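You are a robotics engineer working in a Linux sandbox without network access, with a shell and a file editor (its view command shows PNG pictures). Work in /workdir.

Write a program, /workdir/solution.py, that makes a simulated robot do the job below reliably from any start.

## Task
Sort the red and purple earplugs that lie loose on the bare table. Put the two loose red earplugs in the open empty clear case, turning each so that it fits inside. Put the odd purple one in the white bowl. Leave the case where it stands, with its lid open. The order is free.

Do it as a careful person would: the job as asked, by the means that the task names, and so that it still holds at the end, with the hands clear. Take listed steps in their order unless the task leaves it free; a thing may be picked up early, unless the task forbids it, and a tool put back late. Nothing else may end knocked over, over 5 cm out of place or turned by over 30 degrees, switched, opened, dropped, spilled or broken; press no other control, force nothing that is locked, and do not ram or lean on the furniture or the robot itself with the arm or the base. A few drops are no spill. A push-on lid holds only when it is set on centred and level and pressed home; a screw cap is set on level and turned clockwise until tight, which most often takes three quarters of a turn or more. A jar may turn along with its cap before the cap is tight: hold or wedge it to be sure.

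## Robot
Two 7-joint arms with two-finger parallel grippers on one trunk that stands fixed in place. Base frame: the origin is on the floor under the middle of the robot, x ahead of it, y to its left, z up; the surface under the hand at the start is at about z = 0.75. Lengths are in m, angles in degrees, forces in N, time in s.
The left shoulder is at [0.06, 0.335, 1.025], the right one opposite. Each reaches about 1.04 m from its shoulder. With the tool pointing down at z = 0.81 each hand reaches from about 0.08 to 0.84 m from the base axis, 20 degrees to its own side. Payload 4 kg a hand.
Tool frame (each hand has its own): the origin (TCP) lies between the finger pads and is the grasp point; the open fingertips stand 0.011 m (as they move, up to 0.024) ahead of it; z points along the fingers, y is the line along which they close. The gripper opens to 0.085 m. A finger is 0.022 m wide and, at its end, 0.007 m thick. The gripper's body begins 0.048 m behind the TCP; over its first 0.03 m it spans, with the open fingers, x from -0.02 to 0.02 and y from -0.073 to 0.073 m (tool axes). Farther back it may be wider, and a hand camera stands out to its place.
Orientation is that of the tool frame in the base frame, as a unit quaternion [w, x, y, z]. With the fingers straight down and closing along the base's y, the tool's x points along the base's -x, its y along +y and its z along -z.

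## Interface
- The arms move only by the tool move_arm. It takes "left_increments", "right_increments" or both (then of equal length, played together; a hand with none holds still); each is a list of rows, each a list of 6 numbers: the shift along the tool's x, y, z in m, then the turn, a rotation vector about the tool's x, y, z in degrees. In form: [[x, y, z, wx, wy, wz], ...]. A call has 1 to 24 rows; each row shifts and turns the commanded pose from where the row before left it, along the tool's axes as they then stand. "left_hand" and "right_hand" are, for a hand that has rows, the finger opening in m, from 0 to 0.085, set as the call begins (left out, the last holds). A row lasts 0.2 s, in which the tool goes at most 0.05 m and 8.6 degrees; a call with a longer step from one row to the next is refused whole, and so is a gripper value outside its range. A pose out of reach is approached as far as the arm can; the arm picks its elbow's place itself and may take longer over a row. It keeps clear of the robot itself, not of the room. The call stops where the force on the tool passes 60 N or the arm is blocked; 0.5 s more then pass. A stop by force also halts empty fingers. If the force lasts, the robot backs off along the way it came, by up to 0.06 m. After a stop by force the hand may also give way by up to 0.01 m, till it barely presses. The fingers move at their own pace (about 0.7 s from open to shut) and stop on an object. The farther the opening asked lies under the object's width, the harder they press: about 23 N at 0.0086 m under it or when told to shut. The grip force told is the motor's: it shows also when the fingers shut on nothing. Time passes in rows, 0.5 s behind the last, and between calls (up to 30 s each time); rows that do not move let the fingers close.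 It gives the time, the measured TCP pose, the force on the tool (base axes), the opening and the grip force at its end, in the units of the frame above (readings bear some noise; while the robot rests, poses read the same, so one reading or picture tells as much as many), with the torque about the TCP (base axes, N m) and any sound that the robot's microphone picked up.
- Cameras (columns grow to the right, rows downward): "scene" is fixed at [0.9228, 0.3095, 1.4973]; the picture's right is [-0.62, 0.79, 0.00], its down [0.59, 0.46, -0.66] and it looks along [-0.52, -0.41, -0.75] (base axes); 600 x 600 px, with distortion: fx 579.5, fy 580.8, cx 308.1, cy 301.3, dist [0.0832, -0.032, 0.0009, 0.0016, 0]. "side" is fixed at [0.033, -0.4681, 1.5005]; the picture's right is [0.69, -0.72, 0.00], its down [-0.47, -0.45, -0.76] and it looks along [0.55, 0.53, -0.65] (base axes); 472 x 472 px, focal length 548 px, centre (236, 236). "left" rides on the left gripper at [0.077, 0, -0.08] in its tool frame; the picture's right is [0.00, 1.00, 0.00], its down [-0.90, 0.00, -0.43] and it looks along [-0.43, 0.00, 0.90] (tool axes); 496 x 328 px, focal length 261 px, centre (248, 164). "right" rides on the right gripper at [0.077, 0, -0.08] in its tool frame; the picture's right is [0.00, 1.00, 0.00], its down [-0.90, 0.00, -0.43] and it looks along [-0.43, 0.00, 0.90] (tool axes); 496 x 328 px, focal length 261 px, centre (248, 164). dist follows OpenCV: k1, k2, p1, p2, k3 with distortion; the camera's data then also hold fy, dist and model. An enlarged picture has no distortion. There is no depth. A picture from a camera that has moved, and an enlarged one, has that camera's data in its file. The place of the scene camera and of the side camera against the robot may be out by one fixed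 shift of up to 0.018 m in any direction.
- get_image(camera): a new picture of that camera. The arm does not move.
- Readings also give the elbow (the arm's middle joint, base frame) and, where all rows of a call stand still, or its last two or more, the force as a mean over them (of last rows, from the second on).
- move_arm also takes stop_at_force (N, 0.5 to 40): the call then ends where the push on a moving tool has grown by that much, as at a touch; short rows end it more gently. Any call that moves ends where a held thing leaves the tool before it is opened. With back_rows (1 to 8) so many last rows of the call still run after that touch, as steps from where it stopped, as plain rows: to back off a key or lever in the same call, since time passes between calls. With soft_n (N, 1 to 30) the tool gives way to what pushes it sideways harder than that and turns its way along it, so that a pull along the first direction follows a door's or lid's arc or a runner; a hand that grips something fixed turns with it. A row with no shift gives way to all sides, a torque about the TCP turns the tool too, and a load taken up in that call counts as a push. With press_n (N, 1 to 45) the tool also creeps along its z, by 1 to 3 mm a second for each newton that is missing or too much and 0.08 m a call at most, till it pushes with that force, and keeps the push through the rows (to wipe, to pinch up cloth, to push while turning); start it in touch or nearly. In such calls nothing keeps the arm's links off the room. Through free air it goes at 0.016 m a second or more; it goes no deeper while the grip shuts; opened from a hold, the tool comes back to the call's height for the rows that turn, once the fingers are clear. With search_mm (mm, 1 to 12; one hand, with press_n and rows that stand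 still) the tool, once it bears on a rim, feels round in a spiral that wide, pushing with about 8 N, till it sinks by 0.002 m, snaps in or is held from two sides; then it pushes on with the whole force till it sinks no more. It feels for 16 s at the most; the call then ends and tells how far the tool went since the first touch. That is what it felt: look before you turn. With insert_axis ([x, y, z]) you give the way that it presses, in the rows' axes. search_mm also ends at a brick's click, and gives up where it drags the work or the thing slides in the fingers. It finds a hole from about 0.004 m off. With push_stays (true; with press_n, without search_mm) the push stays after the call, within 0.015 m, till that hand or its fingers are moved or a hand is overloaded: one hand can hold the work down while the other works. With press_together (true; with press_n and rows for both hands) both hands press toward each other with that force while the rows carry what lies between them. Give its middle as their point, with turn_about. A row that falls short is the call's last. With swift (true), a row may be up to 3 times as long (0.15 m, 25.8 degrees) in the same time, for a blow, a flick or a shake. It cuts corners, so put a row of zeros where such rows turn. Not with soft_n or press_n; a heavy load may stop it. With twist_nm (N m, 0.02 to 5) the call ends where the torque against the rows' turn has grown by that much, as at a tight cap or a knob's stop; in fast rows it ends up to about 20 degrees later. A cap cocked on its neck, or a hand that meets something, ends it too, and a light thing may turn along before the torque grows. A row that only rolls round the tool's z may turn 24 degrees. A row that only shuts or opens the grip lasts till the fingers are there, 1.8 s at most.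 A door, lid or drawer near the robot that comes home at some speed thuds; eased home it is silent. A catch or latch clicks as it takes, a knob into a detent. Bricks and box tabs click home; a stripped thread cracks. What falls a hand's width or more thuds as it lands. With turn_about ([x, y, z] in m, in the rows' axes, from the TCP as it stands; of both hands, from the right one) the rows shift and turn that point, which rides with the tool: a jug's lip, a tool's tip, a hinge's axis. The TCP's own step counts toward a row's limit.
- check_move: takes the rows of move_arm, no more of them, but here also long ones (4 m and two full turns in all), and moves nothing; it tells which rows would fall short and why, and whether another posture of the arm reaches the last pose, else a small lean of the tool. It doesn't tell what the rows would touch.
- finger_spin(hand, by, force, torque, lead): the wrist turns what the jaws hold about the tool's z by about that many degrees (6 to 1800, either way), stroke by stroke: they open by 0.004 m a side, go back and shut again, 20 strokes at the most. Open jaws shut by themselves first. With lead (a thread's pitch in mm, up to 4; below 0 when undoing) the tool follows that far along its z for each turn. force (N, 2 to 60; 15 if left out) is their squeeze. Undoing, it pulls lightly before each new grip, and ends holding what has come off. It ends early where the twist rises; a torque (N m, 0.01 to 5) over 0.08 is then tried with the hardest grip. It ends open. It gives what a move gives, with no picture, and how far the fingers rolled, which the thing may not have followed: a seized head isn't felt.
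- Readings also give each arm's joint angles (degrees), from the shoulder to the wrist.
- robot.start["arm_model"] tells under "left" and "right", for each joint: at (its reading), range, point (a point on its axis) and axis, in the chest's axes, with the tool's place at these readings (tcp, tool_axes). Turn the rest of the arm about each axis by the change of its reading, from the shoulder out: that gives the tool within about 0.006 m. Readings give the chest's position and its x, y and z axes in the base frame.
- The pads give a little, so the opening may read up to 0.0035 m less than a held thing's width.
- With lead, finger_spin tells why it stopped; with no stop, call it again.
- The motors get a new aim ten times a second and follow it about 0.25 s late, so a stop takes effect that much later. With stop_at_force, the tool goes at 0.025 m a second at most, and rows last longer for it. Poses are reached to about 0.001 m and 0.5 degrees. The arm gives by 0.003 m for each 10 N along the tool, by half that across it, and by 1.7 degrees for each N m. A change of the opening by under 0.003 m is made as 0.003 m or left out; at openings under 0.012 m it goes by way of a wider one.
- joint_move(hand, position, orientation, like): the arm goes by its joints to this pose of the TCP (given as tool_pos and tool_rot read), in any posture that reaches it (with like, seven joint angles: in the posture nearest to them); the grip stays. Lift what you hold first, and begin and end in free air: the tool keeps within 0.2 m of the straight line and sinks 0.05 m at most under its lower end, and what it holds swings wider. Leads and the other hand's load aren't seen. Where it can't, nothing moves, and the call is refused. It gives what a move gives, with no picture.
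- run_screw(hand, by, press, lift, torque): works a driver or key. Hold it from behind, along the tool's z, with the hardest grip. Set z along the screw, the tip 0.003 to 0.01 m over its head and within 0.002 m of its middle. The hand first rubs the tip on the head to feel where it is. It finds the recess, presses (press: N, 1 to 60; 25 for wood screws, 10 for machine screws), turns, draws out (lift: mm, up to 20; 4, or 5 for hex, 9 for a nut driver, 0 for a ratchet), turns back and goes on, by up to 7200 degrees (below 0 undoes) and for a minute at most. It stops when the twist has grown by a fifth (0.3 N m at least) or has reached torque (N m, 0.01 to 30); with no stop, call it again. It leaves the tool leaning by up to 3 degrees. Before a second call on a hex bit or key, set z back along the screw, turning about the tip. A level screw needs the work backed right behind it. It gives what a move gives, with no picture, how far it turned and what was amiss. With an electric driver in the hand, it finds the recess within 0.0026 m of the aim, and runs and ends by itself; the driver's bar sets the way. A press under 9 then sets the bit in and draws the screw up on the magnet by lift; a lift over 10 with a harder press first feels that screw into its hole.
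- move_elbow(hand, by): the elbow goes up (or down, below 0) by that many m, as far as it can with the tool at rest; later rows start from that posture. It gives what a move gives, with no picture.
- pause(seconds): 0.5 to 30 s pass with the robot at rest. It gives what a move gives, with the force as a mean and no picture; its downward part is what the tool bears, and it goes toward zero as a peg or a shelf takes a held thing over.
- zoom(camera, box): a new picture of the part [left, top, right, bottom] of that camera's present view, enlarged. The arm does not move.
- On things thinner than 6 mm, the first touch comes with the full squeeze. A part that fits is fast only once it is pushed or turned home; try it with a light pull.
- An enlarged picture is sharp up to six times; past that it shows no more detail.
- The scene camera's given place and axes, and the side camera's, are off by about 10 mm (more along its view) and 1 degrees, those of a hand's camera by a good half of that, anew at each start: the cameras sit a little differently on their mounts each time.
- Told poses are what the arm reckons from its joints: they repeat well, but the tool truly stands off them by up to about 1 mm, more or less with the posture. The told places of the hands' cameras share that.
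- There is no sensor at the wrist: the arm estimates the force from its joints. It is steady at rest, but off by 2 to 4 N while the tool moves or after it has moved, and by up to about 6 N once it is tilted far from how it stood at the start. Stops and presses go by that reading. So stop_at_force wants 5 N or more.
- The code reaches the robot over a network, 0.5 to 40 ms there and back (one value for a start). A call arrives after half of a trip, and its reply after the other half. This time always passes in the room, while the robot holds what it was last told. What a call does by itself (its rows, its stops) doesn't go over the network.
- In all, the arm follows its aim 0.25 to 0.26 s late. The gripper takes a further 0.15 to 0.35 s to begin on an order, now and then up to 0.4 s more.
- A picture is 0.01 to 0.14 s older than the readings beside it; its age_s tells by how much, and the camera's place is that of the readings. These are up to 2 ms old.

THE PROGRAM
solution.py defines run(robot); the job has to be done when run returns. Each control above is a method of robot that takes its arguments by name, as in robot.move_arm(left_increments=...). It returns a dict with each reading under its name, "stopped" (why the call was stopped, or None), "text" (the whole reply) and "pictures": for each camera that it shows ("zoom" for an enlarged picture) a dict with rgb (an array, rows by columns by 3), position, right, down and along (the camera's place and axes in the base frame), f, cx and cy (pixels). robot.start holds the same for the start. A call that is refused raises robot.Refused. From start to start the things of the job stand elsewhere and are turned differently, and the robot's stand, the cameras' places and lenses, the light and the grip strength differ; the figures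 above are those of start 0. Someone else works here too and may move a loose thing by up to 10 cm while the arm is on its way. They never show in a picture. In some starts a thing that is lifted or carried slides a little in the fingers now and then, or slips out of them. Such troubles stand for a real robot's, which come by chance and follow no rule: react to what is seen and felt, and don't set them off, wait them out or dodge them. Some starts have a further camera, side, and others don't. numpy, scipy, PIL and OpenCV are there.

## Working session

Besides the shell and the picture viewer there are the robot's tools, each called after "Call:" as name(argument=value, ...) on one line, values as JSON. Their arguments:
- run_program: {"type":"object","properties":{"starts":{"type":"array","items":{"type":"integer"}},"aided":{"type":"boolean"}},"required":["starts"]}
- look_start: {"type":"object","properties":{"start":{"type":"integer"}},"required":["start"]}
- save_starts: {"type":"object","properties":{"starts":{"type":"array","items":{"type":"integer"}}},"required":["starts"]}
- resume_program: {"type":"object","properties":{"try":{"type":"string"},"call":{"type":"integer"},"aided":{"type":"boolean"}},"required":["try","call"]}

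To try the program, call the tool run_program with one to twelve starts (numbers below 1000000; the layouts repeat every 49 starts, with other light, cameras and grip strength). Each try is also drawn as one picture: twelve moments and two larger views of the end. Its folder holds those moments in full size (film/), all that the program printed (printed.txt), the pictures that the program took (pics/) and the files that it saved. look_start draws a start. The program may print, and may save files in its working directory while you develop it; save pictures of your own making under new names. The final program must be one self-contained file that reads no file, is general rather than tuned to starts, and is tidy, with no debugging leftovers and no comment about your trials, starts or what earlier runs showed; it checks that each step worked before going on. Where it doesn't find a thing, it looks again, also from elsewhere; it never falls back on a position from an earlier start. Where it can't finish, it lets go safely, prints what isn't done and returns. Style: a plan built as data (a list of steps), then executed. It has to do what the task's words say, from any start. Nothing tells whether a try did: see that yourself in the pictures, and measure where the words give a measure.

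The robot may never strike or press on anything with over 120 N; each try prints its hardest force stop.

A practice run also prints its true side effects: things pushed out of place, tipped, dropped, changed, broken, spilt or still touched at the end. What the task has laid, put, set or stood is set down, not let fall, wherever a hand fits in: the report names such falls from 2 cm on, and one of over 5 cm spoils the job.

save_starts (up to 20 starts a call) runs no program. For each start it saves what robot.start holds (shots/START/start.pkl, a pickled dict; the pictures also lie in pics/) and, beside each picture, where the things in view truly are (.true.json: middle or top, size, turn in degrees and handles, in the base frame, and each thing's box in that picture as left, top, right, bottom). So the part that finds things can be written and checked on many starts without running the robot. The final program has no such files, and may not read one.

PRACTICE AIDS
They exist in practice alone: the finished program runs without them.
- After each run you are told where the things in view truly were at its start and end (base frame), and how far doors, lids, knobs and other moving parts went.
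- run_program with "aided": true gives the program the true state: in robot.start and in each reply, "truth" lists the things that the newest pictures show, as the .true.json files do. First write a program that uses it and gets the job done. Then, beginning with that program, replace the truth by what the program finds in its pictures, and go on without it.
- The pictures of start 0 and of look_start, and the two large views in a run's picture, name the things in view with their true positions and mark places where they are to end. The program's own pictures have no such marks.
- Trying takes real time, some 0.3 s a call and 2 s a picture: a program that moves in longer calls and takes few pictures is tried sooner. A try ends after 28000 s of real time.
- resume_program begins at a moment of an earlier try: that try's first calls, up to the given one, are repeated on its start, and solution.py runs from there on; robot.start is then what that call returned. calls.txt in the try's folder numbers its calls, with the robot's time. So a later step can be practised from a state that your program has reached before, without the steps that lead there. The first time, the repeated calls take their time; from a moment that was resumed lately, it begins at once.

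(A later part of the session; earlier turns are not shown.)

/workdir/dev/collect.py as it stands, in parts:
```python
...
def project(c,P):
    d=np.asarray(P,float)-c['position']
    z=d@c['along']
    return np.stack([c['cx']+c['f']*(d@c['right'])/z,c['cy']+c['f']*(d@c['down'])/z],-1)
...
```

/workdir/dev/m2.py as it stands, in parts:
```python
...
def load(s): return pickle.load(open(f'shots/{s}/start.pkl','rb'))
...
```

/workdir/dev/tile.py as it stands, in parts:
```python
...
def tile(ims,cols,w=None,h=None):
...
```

Call:
run_program(starts=[2,3,4,5,6,9,10,14,16,18,21,27], aided=true)

```text
start 2: the program ran to its end; ended at 53 s after 43 calls; force stops 0; side effects: none; picture: runs/007_start2/film.png
truly, at the start (base frame, m): earplug middle [0.527, -0.013, 0.755], turned 125.0 degrees; spare case middle [0.747, -0.001, 0.755], turned 18.0 degrees; earplug middle [0.763, 0.15, 0.755], turned -21.0 degrees; earplug middle [0.607, 0.145, 0.755], turned 145.0 degrees; bowl middle [0.554, -0.13, 0.773], turned 62.0 degrees; jar lid middle [0.63, -0.45, 0.859], turned 180.0 degrees; case lid middle [0.695, -0.15, 0.784], turned to -0.0 degrees (shut 0.0, open 170.0); earplug middle [0.689, -0.152, 0.775], turned -79.0 degrees; case lid middle [0.697, -0.187, 0.766], turned to -0.0 degrees (shut 0.0, open 170.0); earplug case middle [0.695, -0.15, 0.773], turned -172.0 degrees; case lid middle [0.694, -0.113, 0.784], turned to -0.0 degrees (shut 0.0, open 170.0); earplug middle [0.702, -0.149, 0.775], turned 101.0 degrees; earplug middle [0.691, -0.189, 0.758], turned -80.0 degrees; earplug middle [0.694, -0.12, 0.775], turned 3.0 degrees; case lid middle [0.695, -0.146, 0.766], turned to -0.0 degrees (shut 0.0, open 170.0); earplug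 case middle [0.697, -0.188, 0.756], turned -173.0 degrees
truly, at the end (base frame, m): earplug middle [0.527, -0.013, 0.755], turned 125.0 degrees; spare case middle [0.747, -0.001, 0.755], turned 18.0 degrees; earplug middle [0.763, 0.15, 0.755], turned -21.0 degrees; earplug middle [0.607, 0.145, 0.755], turned 145.0 degrees; bowl middle [0.554, -0.13, 0.773], turned 62.0 degrees; jar lid middle [0.63, -0.45, 0.859], turned 180.0 degrees; knobbed jar middle [0.63, -0.45, 0.8], turned 180.0 degrees; spare zip bag middle [0.577, 0.553, 0.751]; sorting tray middle [0.58, 0.28, 0.761], turned -88.0 degrees; kitchen scale tare button middle [0.729, 0.495, 0.769], slid to -0.0 (shut 0.0, open 0.002)
truly, parts that move: case lid turns from 0 (shut) to 170 (open) degrees: -0 at the start, -0 to -0 on the way, -0 at the end; case lid turns from 0 (shut) to 170 (open) degrees: -0 at the start, -0 to -0 on the way, -0 at the end; case lid turns from 0 (shut) to 170 (open) degrees: -0 at the start, -0 to -0 on the way, -0 at the end; case lid turns from 0 (shut) to 170 (open) degrees: -0 at the start, -0 to -0 on the way, -0 at the end; kitchen scale tare button slides from 0 (shut) to 2 (open) mm: -0 at the start, -0 to -0 on the way, -0 at the end; case lid turns from 0 (shut) to 170 (open) degrees: 145.3 at the start, 145.3 to 145.3 on the way, 145.3 at the end; case lid turns from 0 (shut) to 170 (open) degrees: 145.3 at the start, 145.3 to 145.3 on the way, 145.3 at the end; case lid turns from 0 (shut) to 170 (open) degrees: -0 at the start, -0 to -0 on the way, -0 at the end
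[0.1041, -0.357, 1.442] [-25.6, 7.0, 1.2, 108.0, 0.0, 65.2, 27.0] [0.3599, -0.4799, 1.0001] 6.5
[0.1028, 0.359, 1.442] [-28.5, 7.1, -2.1, 107.9, 0.3, 65.2, 26.4] [0.3601, 0.4797, 1.0001] 14.0

start 3: the program ran to its end; ended at 49 s after 43 calls; force stops 0; side effects: none; picture: runs/007_start3/film.png
truly, at the start (base frame, m): earplug middle [0.515, -0.113, 0.755], turned -82.0 degrees; spare case middle [0.563, -0.133, 0.755], turned -69.0 degrees; earplug middle [0.837, 0.22, 0.755], turned 16.0 degrees; earplug middle [0.68, 0.354, 0.755], turned 138.0 degrees; bowl middle [0.492, -0.244, 0.773], turned -7.0 degrees; case lid middle [0.596, -0.12, 0.767], turned to 145.3 degrees (shut 0.0, open 170.0); jar lid middle [0.63, -0.4, 0.859], turned 180.0 degrees; sorting tray middle [0.58, 0.33, 0.761], turned -88.0 degrees; case lid middle [0.696, -0.1, 0.784], turned to -0.0 degrees (shut 0.0, open 170.0); earplug middle [0.689, -0.102, 0.775], turned -79.0 degrees; case lid middle [0.694, -0.063, 0.784], turned to -0.0 degrees (shut 0.0, open 170.0); earplug case middle [0.696, -0.1, 0.773], turned -172.0 degrees; case lid middle [0.697, -0.137, 0.766], turned to -0.0 degrees (shut 0.0, open 170.0); earplug middle [0.702, -0.098, 0.775], turned 101.0 degrees; earplug middle [0.694, -0.069, 0.775], turned 3.0 degrees; knobbed jar middle [0.63, -0.4, 0.8], turned 180.0 degrees
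truly, at the end (base frame, m): earplug middle [0.515, -0.113, 0.755], turned -82.0 degrees; spare case middle [0.563, -0.133, 0.755], turned -69.0 degrees; earplug middle [0.837, 0.22, 0.755], turned 16.0 degrees; earplug middle [0.68, 0.354, 0.755], turned 138.0 degrees; bowl middle [0.492, -0.244, 0.773], turned -7.0 degrees; jar lid middle [0.63, -0.4, 0.859], turned 180.0 degrees; knobbed jar middle [0.63, -0.4, 0.8], turned 180.0 degrees; spare zip bag middle [0.577, 0.603, 0.751]; sorting tray middle [0.58, 0.33, 0.761], turned -88.0 degrees; kitchen scale tare button middle [0.729, 0.545, 0.769], slid to -0.0 (shut 0.0, open 0.002)
truly, parts that move: case lid turns from 0 (shut) to 170 (open) degrees: 145.3 at the start, 145.3 to 145.3 on the way, 145.3 at the end; case lid turns from 0 (shut) to 170 (open) degrees: -0 at the start, -0 to -0 on the way, -0 at the end; case lid turns from 0 (shut) to 170 (open) degrees: -0 at the start, -0 to -0 on the way, -0 at the end; case lid turns from 0 (shut) to 170 (open) degrees: -0 at the start, -0 to -0 on the way, -0 at the end; kitchen scale tare button slides from 0 (shut) to 2 (open) mm: -0 at the start, -0 to -0 on the way, -0 at the end; case lid turns from 0 (shut) to 170 (open) degrees: -0 at the start, -0 to -0 on the way, -0 at the end
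[0.1041, -0.3589, 1.442] [-27.7, 7.1, -0.9, 108.0, 0.1, 65.2, 26.9] [0.3598, -0.4803, 0.9996] 6.7
[0.1031, 0.3561, 1.4431] [-24.5, 6.8, 2.4, 108.2, -0.3, 65.0, 26.9] [0.36, 0.4794, 1.0001] 15.2

start 4: the program ran to its end; ended at 56 s after 43 calls; force stops 0; side effects: none; picture: runs/007_start4/film.png
truly, at the start (base frame, m): earplug middle [0.715, 0.013, 0.755], turned 48.0 degrees; spare case middle [0.796, -0.017, 0.755], turned -34.0 degrees; earplug middle [0.758, 0.1, 0.755], turned 84.0 degrees; earplug middle [0.622, 0.116, 0.755], turned -158.0 degrees; bowl middle [0.546, -0.246, 0.773], turned 0.0 degrees; sorting tray middle [0.58, 0.23, 0.761], turned -88.0 degrees; case lid middle [0.695, -0.2, 0.784], turned to -0.0 degrees (shut 0.0, open 170.0); earplug middle [0.689, -0.202, 0.775], turned -79.0 degrees; case lid middle [0.694, -0.163, 0.784], turned to -0.0 degrees (shut 0.0, open 170.0); jar lid middle [0.63, -0.5, 0.859], turned 180.0 degrees; earplug case middle [0.695, -0.2, 0.773], turned -172.0 degrees; case lid middle [0.697, -0.237, 0.766], turned to -0.0 degrees (shut 0.0, open 170.0); earplug middle [0.702, -0.199, 0.775], turned 101.0 degrees; earplug middle [0.694, -0.17, 0.775], turned 3.0 degrees; earplug middle [0.691, -0.239, 0.758], turned -80.0 degrees; case lid middle [0.695, -0.196, 0.766], turned to -0.0 degrees (shut 0.0, open 170.0)
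truly, at the end (base frame, m): earplug middle [0.715, 0.013, 0.755], turned 48.0 degrees; spare case middle [0.796, -0.017, 0.755], turned -34.0 degrees; earplug middle [0.758, 0.1, 0.755], turned 84.0 degrees; earplug middle [0.622, 0.116, 0.755], turned -158.0 degrees; bowl middle [0.546, -0.246, 0.773], turned 0.0 degrees; jar lid middle [0.63, -0.5, 0.859], turned 180.0 degrees; spare zip bag middle [0.577, 0.503, 0.751]; knobbed jar middle [0.63, -0.5, 0.8], turned 180.0 degrees; sorting tray middle [0.58, 0.23, 0.761], turned -88.0 degrees
truly, parts that move: case lid turns from 0 (shut) to 170 (open) degrees: -0 at the start, -0 to -0 on the way, -0 at the end; case lid turns from 0 (shut) to 170 (open) degrees: -0 at the start, -0 to -0 on the way, -0 at the end; case lid turns from 0 (shut) to 170 (open) degrees: -0 at the start, -0 to -0 on the way, -0 at the end; case lid turns from 0 (shut) to 170 (open) degrees: -0 at the start, -0 to -0 on the way, -0 at the end; kitchen scale tare button slides from 0 (shut) to 2 (open) mm: -0 at the start, -0 to -0 on the way, -0 at the end; case lid turns from 0 (shut) to 170 (open) degrees: 145.3 at the start, 145.3 to 145.3 on the way, 145.3 at the end; case lid turns from 0 (shut) to 170 (open) degrees: -0 at the start, -0 to -0 on the way, -0 at the end; case lid turns from 0 (shut) to 170 (open) degrees: -0 at the start, -0 to -0 on the way, -0 at the end
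[0.1009, -0.359, 1.4429] [-28.7, 6.8, -2.0, 108.3, 0.2, 64.7, 26.7] [0.3597, -0.4801, 0.9997] 6.5
[0.104, 0.3542, 1.443] [-22.7, 6.8, 4.7, 108.3, -0.7, 64.9, 27.8] [0.36, 0.4803, 1.0002] 15.1

start 5: the program ran to its end; ended at 56 s after 43 calls; force stops 0; side effects: none; picture: runs/007_start5/film.png
truly, at the start (base frame, m): earplug middle [0.527, -0.141, 0.755], turned -26.0 degrees; spare case middle [0.769, 0.077, 0.755], turned 47.0 degrees; earplug middle [0.538, 0.147, 0.755], turned -56.0 degrees; earplug middle [0.532, 0.336, 0.755], turned 39.0 degrees; bowl middle [0.664, 0.039, 0.773], turned 2.0 degrees; sorting tray middle [0.63, 0.28, 0.761], turned -88.0 degrees; spare zip bag middle [0.627, 0.553, 0.751]; kitchen scale tare button middle [0.779, 0.495, 0.769], slid to -0.0 (shut 0.0, open 0.002); earplug middle [0.805, 0.291, 0.76]; earplug middle [0.816, 0.336, 0.76]; case lid middle [0.744, -0.113, 0.784], turned to -0.0 degrees (shut 0.0, open 170.0); earplug middle [0.743, -0.106, 0.775], turned -177.0 degrees; earplug middle [0.744, -0.12, 0.775], turned 3.0 degrees; case lid middle [0.745, -0.15, 0.784], turned to -0.0 degrees (shut 0.0, open 170.0); earplug middle [0.739, -0.152, 0.775], turned -79.0 degrees; earplug case middle [0.744, -0.113, 0.773], turned -90.0 degrees
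truly, at the end (base frame, m): earplug middle [0.527, -0.141, 0.755], turned -26.0 degrees; spare case middle [0.769, 0.077, 0.755], turned 47.0 degrees; earplug middle [0.538, 0.147, 0.755], turned -56.0 degrees; earplug middle [0.532, 0.336, 0.755], turned 39.0 degrees; bowl middle [0.664, 0.039, 0.773], turned 2.0 degrees; jar lid middle [0.68, -0.45, 0.859], turned 180.0 degrees; spare zip bag middle [0.627, 0.553, 0.751]; knobbed jar middle [0.68, -0.45, 0.8], turned 180.0 degrees; sorting tray middle [0.63, 0.28, 0.761], turned -88.0 degrees
truly, parts that move: kitchen scale tare button slides from 0 (shut) to 2 (open) mm: -0 at the start, -0 to -0 on the way, -0 at the end; case lid turns from 0 (shut) to 170 (open) degrees: -0 at the start, -0 to -0 on the way, -0 at the end; case lid turns from 0 (shut) to 170 (open) degrees: -0 at the start, -0 to -0 on the way, -0 at the end; case lid turns from 0 (shut) to 170 (open) degrees: 145.3 at the start, 145.3 to 145.3 on the way, 145.3 at the end; case lid turns from 0 (shut) to 170 (open) degrees: -0 at the start, -0 to -0 on the way, -0 at the end; case lid turns from 0 (shut) to 170 (open) degrees: -0 at the start, -0 to -0 on the way, -0 at the end; case lid turns from 0 (shut) to 170 (open) degrees: -0 at the start, -0 to -0 on the way, -0 at the end; case lid turns from 0 (shut) to 170 (open) degrees: 145.3 at the start, 145.3 to 145.3 on the way, 145.3 at the end
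[0.1051, -0.3549, 1.4421] [-22.8, 6.9, 4.6, 108.1, -0.8, 65.2, 28.0] [0.36, -0.4802, 1.0002] 6.5
[0.106, 0.352, 1.4431] [-19.9, 6.8, 8.0, 108.3, -1.3, 65.0, 28.2] [0.3606, 0.4798, 1.0001] 18.1

start 6: the program ran to its end; ended at 56 s after 43 calls; force stops 0; side effects: none; picture: runs/007_start6/film.png
truly, at the start (base frame, m): earplug middle [0.586, -0.007, 0.755], turned -4.0 degrees; spare case middle [0.772, 0.133, 0.755], turned 109.0 degrees; earplug middle [0.481, 0.325, 0.755], turned -103.0 degrees; earplug middle [0.685, 0.162, 0.755], turned 101.0 degrees; bowl middle [0.493, 0.017, 0.773], turned -3.0 degrees; sorting tray middle [0.58, 0.33, 0.761], turned -88.0 degrees; case lid middle [0.696, -0.1, 0.784], turned to -0.0 degrees (shut 0.0, open 170.0); earplug middle [0.689, -0.102, 0.775], turned -79.0 degrees; case lid middle [0.694, -0.063, 0.784], turned to -0.0 degrees (shut 0.0, open 170.0); earplug middle [0.694, -0.069, 0.775], turned 3.0 degrees; earplug case middle [0.696, -0.1, 0.773], turned -172.0 degrees; earplug middle [0.693, -0.056, 0.775], turned -177.0 degrees; earplug middle [0.702, -0.098, 0.775], turned 101.0 degrees; earplug case middle [0.694, -0.063, 0.773], turned -90.0 degrees; case lid middle [0.695, -0.096, 0.766], turned to -0.0 degrees (shut 0.0, open 170.0); case lid middle [0.697, -0.137, 0.766], turned to -0.0 degrees (shut 0.0, open 170.0)
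truly, at the end (base frame, m): earplug middle [0.586, -0.007, 0.755], turned -4.0 degrees; spare case middle [0.772, 0.133, 0.755], turned 109.0 degrees; earplug middle [0.481, 0.325, 0.755], turned -103.0 degrees; earplug middle [0.685, 0.162, 0.755], turned 101.0 degrees; bowl middle [0.493, 0.017, 0.773], turned -3.0 degrees; jar lid middle [0.63, -0.4, 0.859], turned 180.0 degrees; knobbed jar middle [0.63, -0.4, 0.8], turned 180.0 degrees; sorting tray middle [0.58, 0.33, 0.761], turned -88.0 degrees
truly, parts that move: case lid turns from 0 (shut) to 170 (open) degrees: -0 at the start, -0 to -0 on the way, -0 at the end; case lid turns from 0 (shut) to 170 (open) degrees: -0 at the start, -0 to -0 on the way, -0 at the end; case lid turns from 0 (shut) to 170 (open) degrees: -0 at the start, -0 to -0 on the way, -0 at the end; case lid turns from 0 (shut) to 170 (open) degrees: -0 at the start, -0 to -0 on the way, -0 at the end; case lid turns from 0 (shut) to 170 (open) degrees: 145.3 at the start, 145.3 to 145.3 on the way, 145.3 at the end; kitchen scale tare button slides from 0 (shut) to 2 (open) mm: -0 at the start, -0 to -0 on the way, -0 at the end; case lid turns from 0 (shut) to 170 (open) degrees: 145.3 at the start, 145.3 to 145.3 on the way, 145.3 at the end; case lid turns from 0 (shut) to 170 (open) degrees: -0 at the start, -0 to -0 on the way, -0 at the end
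[0.1041, -0.353, 1.443] [-21.4, 6.7, 5.9, 108.2, -0.6, 65.1, 27.4] [0.3597, -0.4805, 1.0005] 6.4
[0.1011, 0.3579, 1.4429] [-28.8, 6.8, -2.0, 108.2, 0.1, 64.9, 26.8] [0.3596, 0.4796, 1.0004] 15.5

start 9: the program ran to its end; ended at 55 s after 43 calls; force stops 0; side effects: none; picture: runs/007_start9/film.png
truly, at the start (base frame, m): earplug middle [0.623, -0.153, 0.755], turned -174.0 degrees; spare case middle [0.609, 0.116, 0.755], turned 10.0 degrees; earplug middle [0.523, 0.192, 0.755], turned 65.0 degrees; earplug middle [0.831, 0.2, 0.755], turned -47.0 degrees; bowl middle [0.522, -0.082, 0.773], turned 108.0 degrees; case lid middle [0.603, 0.151, 0.767], turned to 145.3 degrees (shut 0.0, open 170.0); sorting tray middle [0.63, 0.33, 0.761], turned -88.0 degrees; earplug middle [0.814, 0.296, 0.76]; jar lid middle [0.68, -0.4, 0.859], turned 180.0 degrees; earplug middle [0.805, 0.341, 0.76]; sorting tray middle [0.83, 0.33, 0.761], turned -93.0 degrees; earplug middle [0.816, 0.386, 0.76]; case lid middle [0.746, -0.1, 0.784], turned to -0.0 degrees (shut 0.0, open 170.0); earplug middle [0.739, -0.102, 0.775], turned -79.0 degrees; earplug middle [0.856, 0.281, 0.76]; earplug middle [0.849, 0.325, 0.76]
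truly, at the end (base frame, m): earplug middle [0.623, -0.153, 0.755], turned -174.0 degrees; spare case middle [0.609, 0.116, 0.755], turned 10.0 degrees; earplug middle [0.523, 0.192, 0.755], turned 65.0 degrees; earplug middle [0.831, 0.2, 0.755], turned -47.0 degrees; bowl middle [0.522, -0.082, 0.773], turned 108.0 degrees; jar lid middle [0.68, -0.4, 0.859], turned 180.0 degrees; spare zip bag middle [0.627, 0.603, 0.751]; knobbed jar middle [0.68, -0.4, 0.8], turned 180.0 degrees; sorting tray middle [0.63, 0.33, 0.761], turned -88.0 degrees
truly, parts that move: case lid turns from 0 (shut) to 170 (open) degrees: 145.3 at the start, 145.3 to 145.3 on the way, 145.3 at the end; case lid turns from 0 (shut) to 170 (open) degrees: -0 at the start, -0 to -0 on the way, -0 at the end; case lid turns from 0 (shut) to 170 (open) degrees: 145.3 at the start, 145.3 to 145.3 on the way, 145.3 at the end; case lid turns from 0 (shut) to 170 (open) degrees: -0 at the start, -0 to -0 on the way, -0 at the end; case lid turns from 0 (shut) to 170 (open) degrees: -0 at the start, -0 to -0 on the way, -0 at the end; case lid turns from 0 (shut) to 170 (open) degrees: -0 at the start, -0 to -0 on the way, -0 at the end; case lid turns from 0 (shut) to 170 (open) degrees: -0 at the start, -0 to -0 on the way, -0 at the end
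[0.1041, -0.3581, 1.4421] [-26.7, 7.0, 0.2, 108.0, -0.1, 65.1, 26.8] [0.3604, -0.4801, 0.9999] 6.6
[0.1061, 0.3541, 1.4418] [-21.7, 6.9, 5.4, 108.1, -0.5, 65.2, 27.5] [0.36, 0.48, 1.0002] 15.4

start 10: the program ran to its end; ended at 57 s after 43 calls; force stops 0; side effects: none; picture: runs/007_start10/film.png
truly, at the start (base frame, m): earplug middle [0.853, -0.153, 0.755], turned -112.0 degrees; spare case middle [0.719, 0.028, 0.755], turned -75.0 degrees; earplug middle [0.795, 0.162, 0.755], turned 76.0 degrees; earplug middle [0.629, 0.141, 0.755], turned -120.0 degrees; bowl middle [0.522, 0.061, 0.773], turned 18.0 degrees; sorting tray middle [0.63, 0.28, 0.761], turned -88.0 degrees; jar lid middle [0.68, -0.45, 0.859], turned 180.0 degrees; knobbed jar middle [0.68, -0.45, 0.8], turned 180.0 degrees
truly, at the end (base frame, m): earplug middle [0.853, -0.153, 0.755], turned -112.0 degrees; spare case middle [0.719, 0.028, 0.755], turned -75.0 degrees; earplug middle [0.795, 0.162, 0.755], turned 76.0 degrees; earplug middle [0.629, 0.141, 0.755], turned -120.0 degrees; bowl middle [0.522, 0.061, 0.773], turned 18.0 degrees; jar lid middle [0.68, -0.45, 0.859], turned 180.0 degrees; spare zip bag middle [0.627, 0.553, 0.751]; knobbed jar middle [0.68, -0.45, 0.8], turned 180.0 degrees; sorting tray middle [0.63, 0.28, 0.761], turned -88.0 degrees
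truly, parts that move: case lid turns from 0 (shut) to 170 (open) degrees: 145.3 at the start, 145.3 to 145.3 on the way, 145.3 at the end; case lid turns from 0 (shut) to 170 (open) degrees: -0 at the start, -0 to -0 on the way, -0 at the end; case lid turns from 0 (shut) to 170 (open) degrees: -0 at the start, -0 to -0 on the way, -0 at the end; case lid turns from 0 (shut) to 170 (open) degrees: -0 at the start, -0 to -0 on the way, -0 at the end; case lid turns from 0 (shut) to 170 (open) degrees: 145.3 at the start, 145.3 to 145.3 on the way, 145.3 at the end; case lid turns from 0 (shut) to 170 (open) degrees: -0 at the start, -0 to -0 on the way, -0 at the end; case lid turns from 0 (shut) to 170 (open) degrees: -0 at the start, -0 to -0 on the way, -0 at the end; case lid turns from 0 (shut) to 170 (open) degrees: -0 at the start, -0 to -0 on the way, -0 at the end
[0.1042, -0.357, 1.4419] [-25.5, 7.0, 1.2, 108.0, 0.0, 65.1, 26.5] [0.3605, -0.4801, 1.0003] 9.1
[0.1041, 0.356, 1.442] [-24.6, 7.0, 2.4, 108.0, -0.3, 65.1, 27.3] [0.3607, 0.4798, 1.0002] 17.8

start 14: the program ran to its end; ended at 54 s after 43 calls; force stops 0; side effects: none; picture: runs/007_start14/film.png
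truly, at the start (base frame, m): earplug middle [0.679, -0.057, 0.755], turned -169.0 degrees; spare case middle [0.594, 0.015, 0.755], turned -159.0 degrees; earplug middle [0.678, 0.251, 0.755], turned -51.0 degrees; earplug middle [0.528, 0.124, 0.755], turned -27.0 degrees; bowl middle [0.549, -0.09, 0.773], turned -82.0 degrees; sorting tray middle [0.58, 0.28, 0.761], turned -88.0 degrees; earplug middle [0.755, 0.291, 0.76]; earplug middle [0.764, 0.245, 0.76]; case lid middle [0.607, -0.018, 0.767], turned to 145.3 degrees (shut 0.0, open 170.0); case lid middle [0.695, -0.15, 0.784], turned to -0.0 degrees (shut 0.0, open 170.0); earplug middle [0.766, 0.336, 0.76]; earplug middle [0.689, -0.152, 0.775], turned -79.0 degrees; case lid middle [0.694, -0.113, 0.784], turned to -0.0 degrees (shut 0.0, open 170.0); sorting tray middle [0.78, 0.28, 0.761], turned -93.0 degrees; earplug middle [0.694, -0.12, 0.775], turned 3.0 degrees; earplug case middle [0.695, -0.15, 0.773], turned -172.0 degrees
truly, at the end (base frame, m): earplug middle [0.679, -0.057, 0.755], turned -169.0 degrees; spare case middle [0.594, 0.015, 0.755], turned -159.0 degrees; earplug middle [0.678, 0.251, 0.755], turned -51.0 degrees; earplug middle [0.528, 0.124, 0.755], turned -27.0 degrees; bowl middle [0.549, -0.09, 0.773], turned -82.0 degrees; jar lid middle [0.63, -0.45, 0.859], turned 180.0 degrees; spare zip bag middle [0.577, 0.553, 0.751]; knobbed jar middle [0.63, -0.45, 0.8], turned 180.0 degrees; sorting tray middle [0.58, 0.28, 0.761], turned -88.0 degrees
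truly, parts that move: case lid turns from 0 (shut) to 170 (open) degrees: 145.3 at the start, 145.3 to 145.3 on the way, 145.3 at the end; case lid turns from 0 (shut) to 170 (open) degrees: -0 at the start, -0 to -0 on the way, -0 at the end; case lid turns from 0 (shut) to 170 (open) degrees: -0 at the start, -0 to -0 on the way, -0 at the end; case lid turns from 0 (shut) to 170 (open) degrees: 145.3 at the start, 145.3 to 145.3 on the way, 145.3 at the end; case lid turns from 0 (shut) to 170 (open) degrees: -0 at the start, -0 to -0 on the way, -0 at the end; case lid turns from 0 (shut) to 170 (open) degrees: -0 at the start, -0 to -0 on the way, -0 at the end
[0.102, -0.359, 1.442] [-28.7, 7.0, -2.0, 108.1, 0.1, 65.0, 26.7] [0.3599, -0.4802, 1.0] 6.6
[0.1038, 0.3549, 1.4431] [-23.2, 6.8, 3.8, 108.3, -0.3, 64.9, 27.3] [0.3599, 0.4801, 1.0] 15.7

start 16: the program ran to its end; ended at 51 s after 43 calls; force stops 0; side effects: none; picture: runs/007_start16/film.png
truly, at the start (base frame, m): earplug middle [0.597, -0.106, 0.755], turned 30.0 degrees; spare case middle [0.471, -0.165, 0.755], turned 53.0 degrees; earplug middle [0.486, 0.115, 0.755], turned -79.0 degrees; earplug middle [0.489, 0.193, 0.755], turned 166.0 degrees; bowl middle [0.561, -0.271, 0.773], turned -96.0 degrees; case lid middle [0.442, -0.144, 0.767], turned to 145.3 degrees (shut 0.0, open 170.0); jar lid middle [0.63, -0.45, 0.859], turned 180.0 degrees; case lid middle [0.695, -0.15, 0.784], turned to -0.0 degrees (shut 0.0, open 170.0); earplug middle [0.689, -0.152, 0.775], turned -79.0 degrees; knobbed jar middle [0.63, -0.45, 0.8], turned 180.0 degrees; case lid middle [0.697, -0.187, 0.766], turned to -0.0 degrees (shut 0.0, open 170.0); earplug case middle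 [0.695, -0.15, 0.773], turned -172.0 degrees; earplug middle [0.691, -0.189, 0.758], turned -80.0 degrees; earplug middle [0.702, -0.149, 0.775], turned 101.0 degrees; case lid middle [0.694, -0.113, 0.784], turned to -0.0 degrees (shut 0.0, open 170.0); earplug middle [0.694, -0.12, 0.775], turned 3.0 degrees
truly, at the end (base frame, m): earplug middle [0.597, -0.106, 0.755], turned 30.0 degrees; spare case middle [0.471, -0.165, 0.755], turned 53.0 degrees; earplug middle [0.486, 0.115, 0.755], turned -79.0 degrees; earplug middle [0.489, 0.193, 0.755], turned 166.0 degrees; bowl middle [0.561, -0.271, 0.773], turned -96.0 degrees; jar lid middle [0.63, -0.45, 0.859], turned 180.0 degrees; knobbed jar middle [0.63, -0.45, 0.8], turned 180.0 degrees; sorting tray middle [0.58, 0.28, 0.761], turned -88.0 degrees; case lid middle [0.442, -0.144, 0.767], turned to 145.3 degrees (shut 0.0, open 170.0)
truly, parts that move: case lid turns from 0 (shut) to 170 (open) degrees: 145.3 at the start, 145.3 to 145.3 on the way, 145.3 at the end; case lid turns from 0 (shut) to 170 (open) degrees: -0 at the start, -0 to -0 on the way, -0 at the end; case lid turns from 0 (shut) to 170 (open) degrees: -0 at the start, -0 to -0 on the way, -0 at the end; case lid turns from 0 (shut) to 170 (open) degrees: -0 at the start, -0 to -0 on the way, -0 at the end; case lid turns from 0 (shut) to 170 (open) degrees: 145.3 at the start, 145.3 to 145.3 on the way, 145.3 at the end; kitchen scale tare button slides from 0 (shut) to 2 (open) mm: -0 at the start, -0 to -0 on the way, -0 at the end; case lid turns from 0 (shut) to 170 (open) degrees: -0 at the start, -0 to -0 on the way, -0 at the end; case lid turns from 0 (shut) to 170 (open) degrees: -0 at the start, -0 to -0 on the way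, -0 at the end
[0.105, -0.3562, 1.442] [-24.4, 7.1, 2.7, 107.9, -0.3, 65.3, 27.2] [0.3603, -0.48, 1.0001] 6.7
[0.1049, 0.3521, 1.443] [-20.1, 6.7, 7.6, 108.3, -1.1, 65.1, 28.3] [0.3599, 0.48, 1.0005] 15.1

start 18: the program ran to its end; ended at 52 s after 43 calls; force stops 0; side effects: none; picture: runs/007_start18/film.png
truly, at the start (base frame, m): earplug middle [0.474, -0.105, 0.755], turned 97.0 degrees; spare case middle [0.755, -0.093, 0.755], turned -69.0 degrees; earplug middle [0.674, 0.294, 0.755], turned -14.0 degrees; earplug middle [0.741, 0.087, 0.755], turned 40.0 degrees; bowl middle [0.542, -0.234, 0.773], turned -57.0 degrees; case lid middle [0.695, -0.2, 0.784], turned to -0.0 degrees (shut 0.0, open 170.0); case lid middle [0.694, -0.163, 0.784], turned to -0.0 degrees (shut 0.0, open 170.0); earplug middle [0.689, -0.202, 0.775], turned -79.0 degrees; earplug middle [0.694, -0.17, 0.775], turned 3.0 degrees; earplug middle [0.693, -0.156, 0.775], turned -177.0 degrees; earplug case middle [0.695, -0.2, 0.773], turned -172.0 degrees; earplug middle [0.702, -0.199, 0.775], turned 101.0 degrees; earplug case middle [0.694, -0.163, 0.773], turned -90.0 degrees; case lid middle [0.695, -0.196, 0.766], turned to -0.0 degrees (shut 0.0, open 170.0); case lid middle [0.694, -0.159, 0.766], turned to -0.0 degrees (shut 0.0, open 170.0); case lid middle [0.697, -0.237, 0.766], turned to -0.0 degrees (shut 0.0, open 170.0)
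truly, at the end (base frame, m): earplug middle [0.474, -0.105, 0.755], turned 97.0 degrees; spare case middle [0.755, -0.093, 0.755], turned -69.0 degrees; earplug middle [0.674, 0.294, 0.755], turned -14.0 degrees; earplug middle [0.741, 0.087, 0.755], turned 40.0 degrees; bowl middle [0.542, -0.234, 0.773], turned -57.0 degrees; jar lid middle [0.63, -0.5, 0.859], turned 180.0 degrees; spare zip bag middle [0.577, 0.503, 0.751]; knobbed jar middle [0.63, -0.5, 0.8], turned 180.0 degrees; sorting tray middle [0.58, 0.23, 0.761], turned -88.0 degrees; kitchen scale tare button middle [0.729, 0.445, 0.769], slid to -0.0 (shut 0.0, open 0.002)
truly, parts that move: case lid turns from 0 (shut) to 170 (open) degrees: -0 at the start, -0 to -0 on the way, -0 at the end; case lid turns from 0 (shut) to 170 (open) degrees: -0 at the start, -0 to -0 on the way, -0 at the end; case lid turns from 0 (shut) to 170 (open) degrees: -0 at the start, -0 to -0 on the way, -0 at the end; case lid turns from 0 (shut) to 170 (open) degrees: -0 at the start, -0 to -0 on the way, -0 at the end; case lid turns from 0 (shut) to 170 (open) degrees: -0 at the start, -0 to -0 on the way, -0 at the end; kitchen scale tare button slides from 0 (shut) to 2 (open) mm: -0 at the start, -0 to -0 on the way, -0 at the end; case lid turns from 0 (shut) to 170 (open) degrees: 145.3 at the start, 145.3 to 145.3 on the way, 145.3 at the end; case lid turns from 0 (shut) to 170 (open) degrees: 145.3 at the start, 145.3 to 145.3 on the way, 145.3 at the end
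[0.1039, -0.358, 1.442] [-26.9, 7.0, -0.2, 107.9, 0.1, 65.2, 26.7] [0.3605, -0.4802, 1.0003] 6.5
[0.1028, 0.3581, 1.4422] [-27.0, 6.9, -0.2, 108.2, 0.0, 64.9, 26.8] [0.3598, 0.4803, 0.9998] 14.5

start 21: the program ran to its end; ended at 57 s after 43 calls; force stops 0; side effects: none; picture: runs/007_start21/film.png
truly, at the start (base frame, m): earplug middle [0.875, 0.006, 0.755], turned -109.0 degrees; spare case middle [0.689, -0.043, 0.755], turned 41.0 degrees; earplug middle [0.667, 0.351, 0.755], turned -75.0 degrees; earplug middle [0.676, 0.262, 0.755], turned -21.0 degrees; bowl middle [0.509, -0.264, 0.773], turned 116.0 degrees; sorting tray middle [0.58, 0.28, 0.761], turned -88.0 degrees; earplug middle [0.755, 0.291, 0.76]; case lid middle [0.694, -0.113, 0.784], turned to -0.0 degrees (shut 0.0, open 170.0); case lid middle [0.695, -0.15, 0.784], turned to -0.0 degrees (shut 0.0, open 170.0); earplug middle [0.764, 0.245, 0.76]; earplug middle [0.689, -0.152, 0.775], turned -79.0 degrees; earplug middle [0.694, -0.12, 0.775], turned 3.0 degrees; earplug middle [0.693, -0.106, 0.775], turned -177.0 degrees; case lid middle [0.666, -0.016, 0.767], turned to 145.3 degrees (shut 0.0, open 170.0); earplug case middle [0.694, -0.113, 0.773], turned -90.0 degrees; earplug middle [0.766, 0.336, 0.76]
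truly, at the end (base frame, m): earplug middle [0.875, 0.006, 0.755], turned -109.0 degrees; spare case middle [0.689, -0.043, 0.755], turned 41.0 degrees; earplug middle [0.667, 0.351, 0.755], turned -75.0 degrees; earplug middle [0.676, 0.262, 0.755], turned -21.0 degrees; bowl middle [0.509, -0.264, 0.773], turned 116.0 degrees; jar lid middle [0.63, -0.45, 0.859], turned 180.0 degrees; knobbed jar middle [0.63, -0.45, 0.8], turned 180.0 degrees; spare zip bag middle [0.577, 0.553, 0.751]; sorting tray middle [0.58, 0.28, 0.761], turned -88.0 degrees; kitchen scale tare button middle [0.729, 0.495, 0.769], slid to -0.0 (shut 0.0, open 0.002)
truly, parts that move: case lid turns from 0 (shut) to 170 (open) degrees: -0 at the start, -0 to -0 on the way, -0 at the end; case lid turns from 0 (shut) to 170 (open) degrees: -0 at the start, -0 to -0 on the way, -0 at the end; case lid turns from 0 (shut) to 170 (open) degrees: 145.3 at the start, 145.3 to 145.3 on the way, 145.3 at the end; kitchen scale tare button slides from 0 (shut) to 2 (open) mm: -0 at the start, -0 to -0 on the way, -0 at the end; case lid turns from 0 (shut) to 170 (open) degrees: -0 at the start, -0 to -0 on the way, -0 at the end; case lid turns from 0 (shut) to 170 (open) degrees: -0 at the start, -0 to -0 on the way, -0 at the end; case lid turns from 0 (shut) to 170 (open) degrees: -0 at the start, -0 to -0 on the way, -0 at the end; case lid turns from 0 (shut) to 170 (open) degrees: -0 at the start, -0 to -0 on the way, -0 at the end
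[0.1028, -0.354, 1.4429] [-22.5, 6.7, 4.7, 108.5, -0.5, 64.7, 27.5] [0.36, -0.48, 0.9996] 6.6
[0.1041, 0.3548, 1.443] [-23.3, 6.8, 3.8, 108.2, -0.3, 65.0, 27.1] [0.3603, 0.4802, 1.0004] 15.7

start 27: the program ran to its end; ended at 55 s after 43 calls; force stops 0; side effects: none; picture: runs/007_start27/film.png
truly, at the start (base frame, m): earplug middle [0.483, -0.194, 0.755], turned -100.0 degrees; spare case middle [0.817, 0.027, 0.755], turned -117.0 degrees; earplug middle [0.6, 0.108, 0.755], turned 22.0 degrees; earplug middle [0.672, 0.082, 0.755], turned -167.0 degrees; bowl middle [0.478, -0.017, 0.773], turned -65.0 degrees; sorting tray middle [0.58, 0.23, 0.761], turned -88.0 degrees; earplug middle [0.755, 0.241, 0.76]; earplug middle [0.764, 0.196, 0.76]; earplug middle [0.766, 0.286, 0.76]; sorting tray middle [0.78, 0.23, 0.761], turned -93.0 degrees; case lid middle [0.694, -0.163, 0.784], turned to -0.0 degrees (shut 0.0, open 170.0); case lid middle [0.696, -0.2, 0.784], turned to -0.0 degrees (shut 0.0, open 170.0); earplug middle [0.799, 0.225, 0.76]; earplug middle [0.689, -0.202, 0.775], turned -79.0 degrees; earplug middle [0.694, -0.169, 0.775], turned 3.0 degrees; spare zip bag middle [0.577, 0.503, 0.751]
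truly, at the end (base frame, m): earplug middle [0.483, -0.194, 0.755], turned -100.0 degrees; spare case middle [0.817, 0.027, 0.755], turned -117.0 degrees; earplug middle [0.6, 0.108, 0.755], turned 22.0 degrees; earplug middle [0.672, 0.082, 0.755], turned -167.0 degrees; bowl middle [0.478, -0.017, 0.773], turned -65.0 degrees; jar lid middle [0.63, -0.5, 0.859], turned 180.0 degrees; spare zip bag middle [0.577, 0.503, 0.751]; knobbed jar middle [0.63, -0.5, 0.8], turned 180.0 degrees; sorting tray middle [0.58, 0.23, 0.761], turned -88.0 degrees
truly, parts that move: case lid turns from 0 (shut) to 170 (open) degrees: -0 at the start, -0 to -0 on the way, -0 at the end; case lid turns from 0 (shut) to 170 (open) degrees: -0 at the start, -0 to -0 on the way, -0 at the end; kitchen scale tare button slides from 0 (shut) to 2 (open) mm: -0 at the start, -0 to -0 on the way, -0 at the end; case lid turns from 0 (shut) to 170 (open) degrees: 145.3 at the start, 145.3 to 145.3 on the way, 145.3 at the end; case lid turns from 0 (shut) to 170 (open) degrees: -0 at the start, -0 to -0 on the way, -0 at the end; case lid turns from 0 (shut) to 170 (open) degrees: -0 at the start, -0 to -0 on the way, -0 at the end; case lid turns from 0 (shut) to 170 (open) degrees: -0 at the start, -0 to -0 on the way, -0 at the end; case lid turns from 0 (shut) to 170 (open) degrees: -0 at the start, -0 to -0 on the way, -0 at the end
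[0.1031, -0.357, 1.442] [-26.4, 6.9, 0.3, 108.1, 0.1, 65.0, 26.6] [0.3602, -0.4801, 1.0001] 6.6
[0.103, 0.3589, 1.4419] [-28.3, 7.0, -1.8, 108.0, 0.4, 65.0, 26.5] [0.36, 0.4802, 0.9999] 14.5
```

```bash
cd /workdir
cat > dev/data.py <<'E'
import pickle,glob,re
def sets():
    for f in sorted(glob.glob('/workdir/runs/00[67]_start*/out.pkl'),key=lambda f:int(re.search(r'start(\d+)',f)[1])):
        yield int(re.search(r'start(\d+)',f)[1]),pickle.load(open(f,'rb'))
E
cat > dev/v.py <<'E'
import sys; sys.path.insert(0,'dev')
from data import *; from tile import *
ims=[]
for s,d in sets():
    for v in d['views']:
        if v['tag'] in('spare case_zoom','spare case_close'): ims.append(v['pic']['rgb'][...,::-1])
cv2.imwrite('dev/a.png',gam(tile(ims,6,330,218)))
E
python3 dev/v.py
```

```text
(no output)
```

View /workdir/dev/a.png

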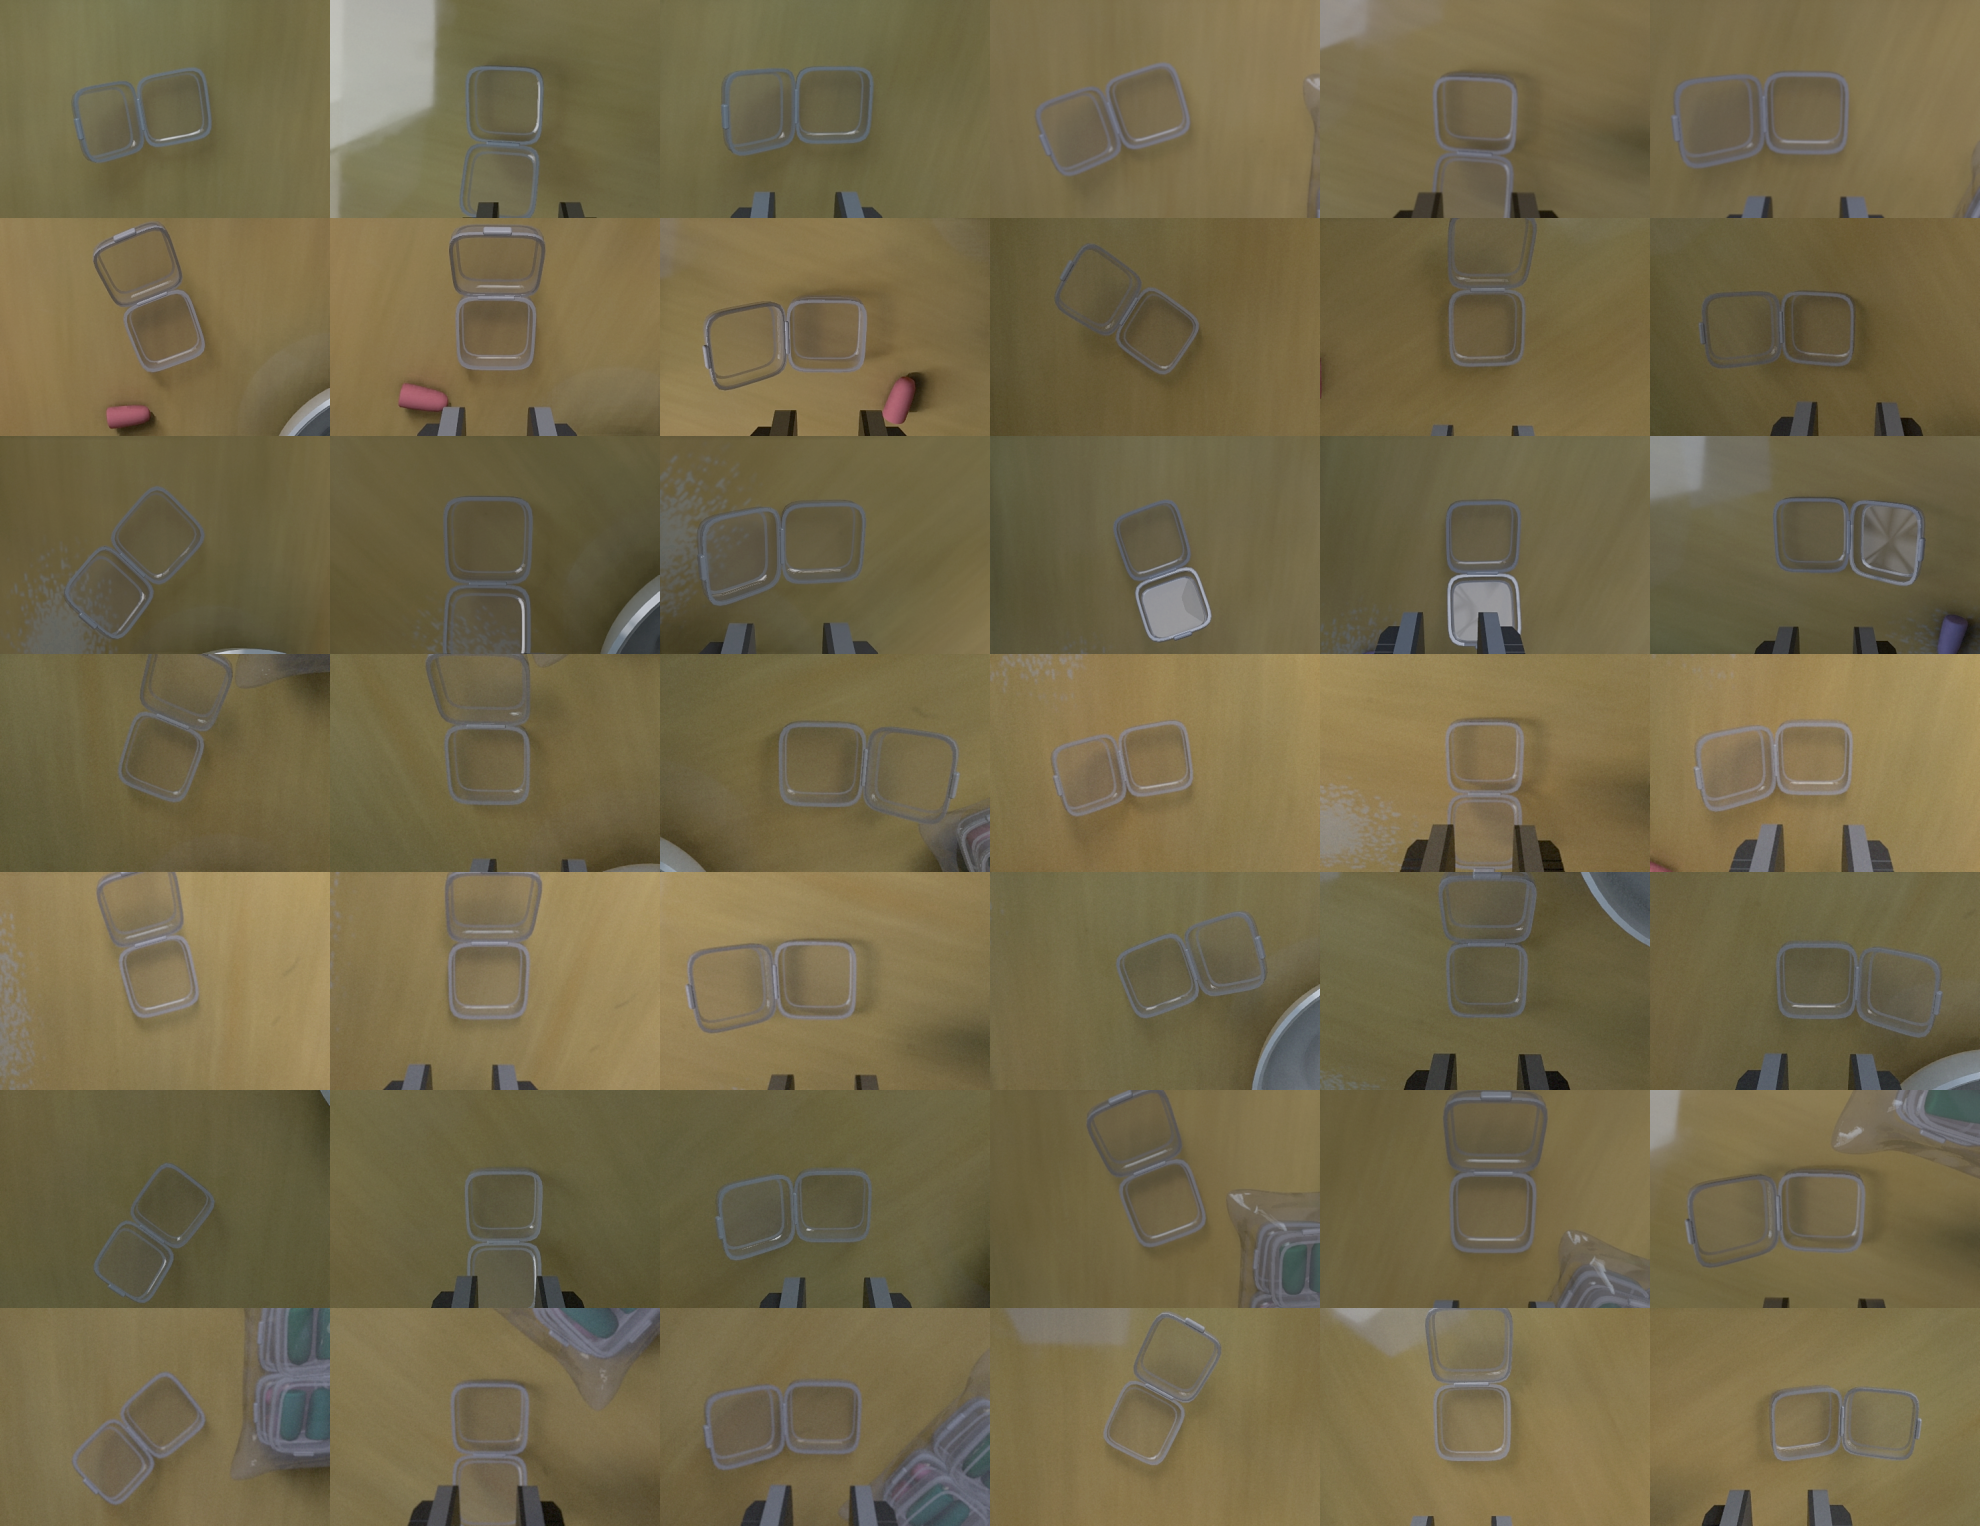

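```bash
cd /workdir; cat > dev/col.py <<'E'
import sys; sys.path.insert(0,'dev')
from data import *; from tile import *; from base import *
from scipy import ndimage as ndi
canvas=np.full((900,1200,3),255,np.uint8)
def pt(u,v): return int(400+u*550),int(350-v*280)
for g in np.arange(-2,2.01,0.2):
    cv2.line(canvas,pt(g,-3),pt(g,3),(220,220,220)); cv2.line(canvas,pt(-3,g),pt(3,g),(220,220,220))
    cv2.putText(canvas,f'{g:.1f}',(pt(g,0)[0],890),0,0.4,(0,0,0)); cv2.putText(canvas,f'{g:.1f}',(2,pt(0,g)[1]),0,0.4,(0,0,0))
for s,d in sets():
    for v in d['views']:
        if v['tag'] in('earplug_zoom','scene_tile','earplug_wide'):
            im=cv2.GaussianBlur(v['pic']['rgb'].astype(np.float32),(0,0),1.5); L=np.log(im+2)
            U=L[...,0]-L[...,1]; V=L[...,2]-L[...,1]
            ok=im.mean(2)>12
            rs=np.random.default_rng(0); idx=np.flatnonzero(ok); 
            key=(np.round(U/0.03)*1000+np.round(V/0.05)).ravel()[idx]
            k,first,cnt=np.unique(key,return_index=True,return_counts=True)
            for i in idx[first[cnt>12]]:
                c=im.reshape(-1,3)[i]; c=c/c.max()*220
                cv2.circle(canvas,pt(U.flat[i],V.flat[i]),2,tuple(int(x) for x in c[::-1]),-1)
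for s,d in sets():
    o=[]
    for v in d['views']:
        if v['tag']=='earplug_zoom':
            im=cv2.GaussianBlur(v['pic']['rgb'].astype(np.float32),(0,0),1.5); L=np.log(im+2)
            U=L[...,0]-L[...,1]; V=L[...,2]-L[...,1]
            u=project(v['pic'],v['thing']['centre']).astype(int)
            sl=np.s_[max(0,u[1]-50):u[1]+50,u[0]-50:u[0]+50]
            sc=ndi.uniform_filter((U+V)[sl],13); j=np.unravel_index(sc.argmax(),sc.shape)
            a,b=U[sl][j],V[sl][j]; cv2.drawMarker(canvas,pt(a,b),(0,0,0),0,10)
            cv2.drawMarker(canvas,pt(np.median(U),np.median(V)),(255,0,0),1,10)
cv2.imwrite('dev/a.png',canvas)
E
python3 dev/col.py
```

```text
(no output)
```

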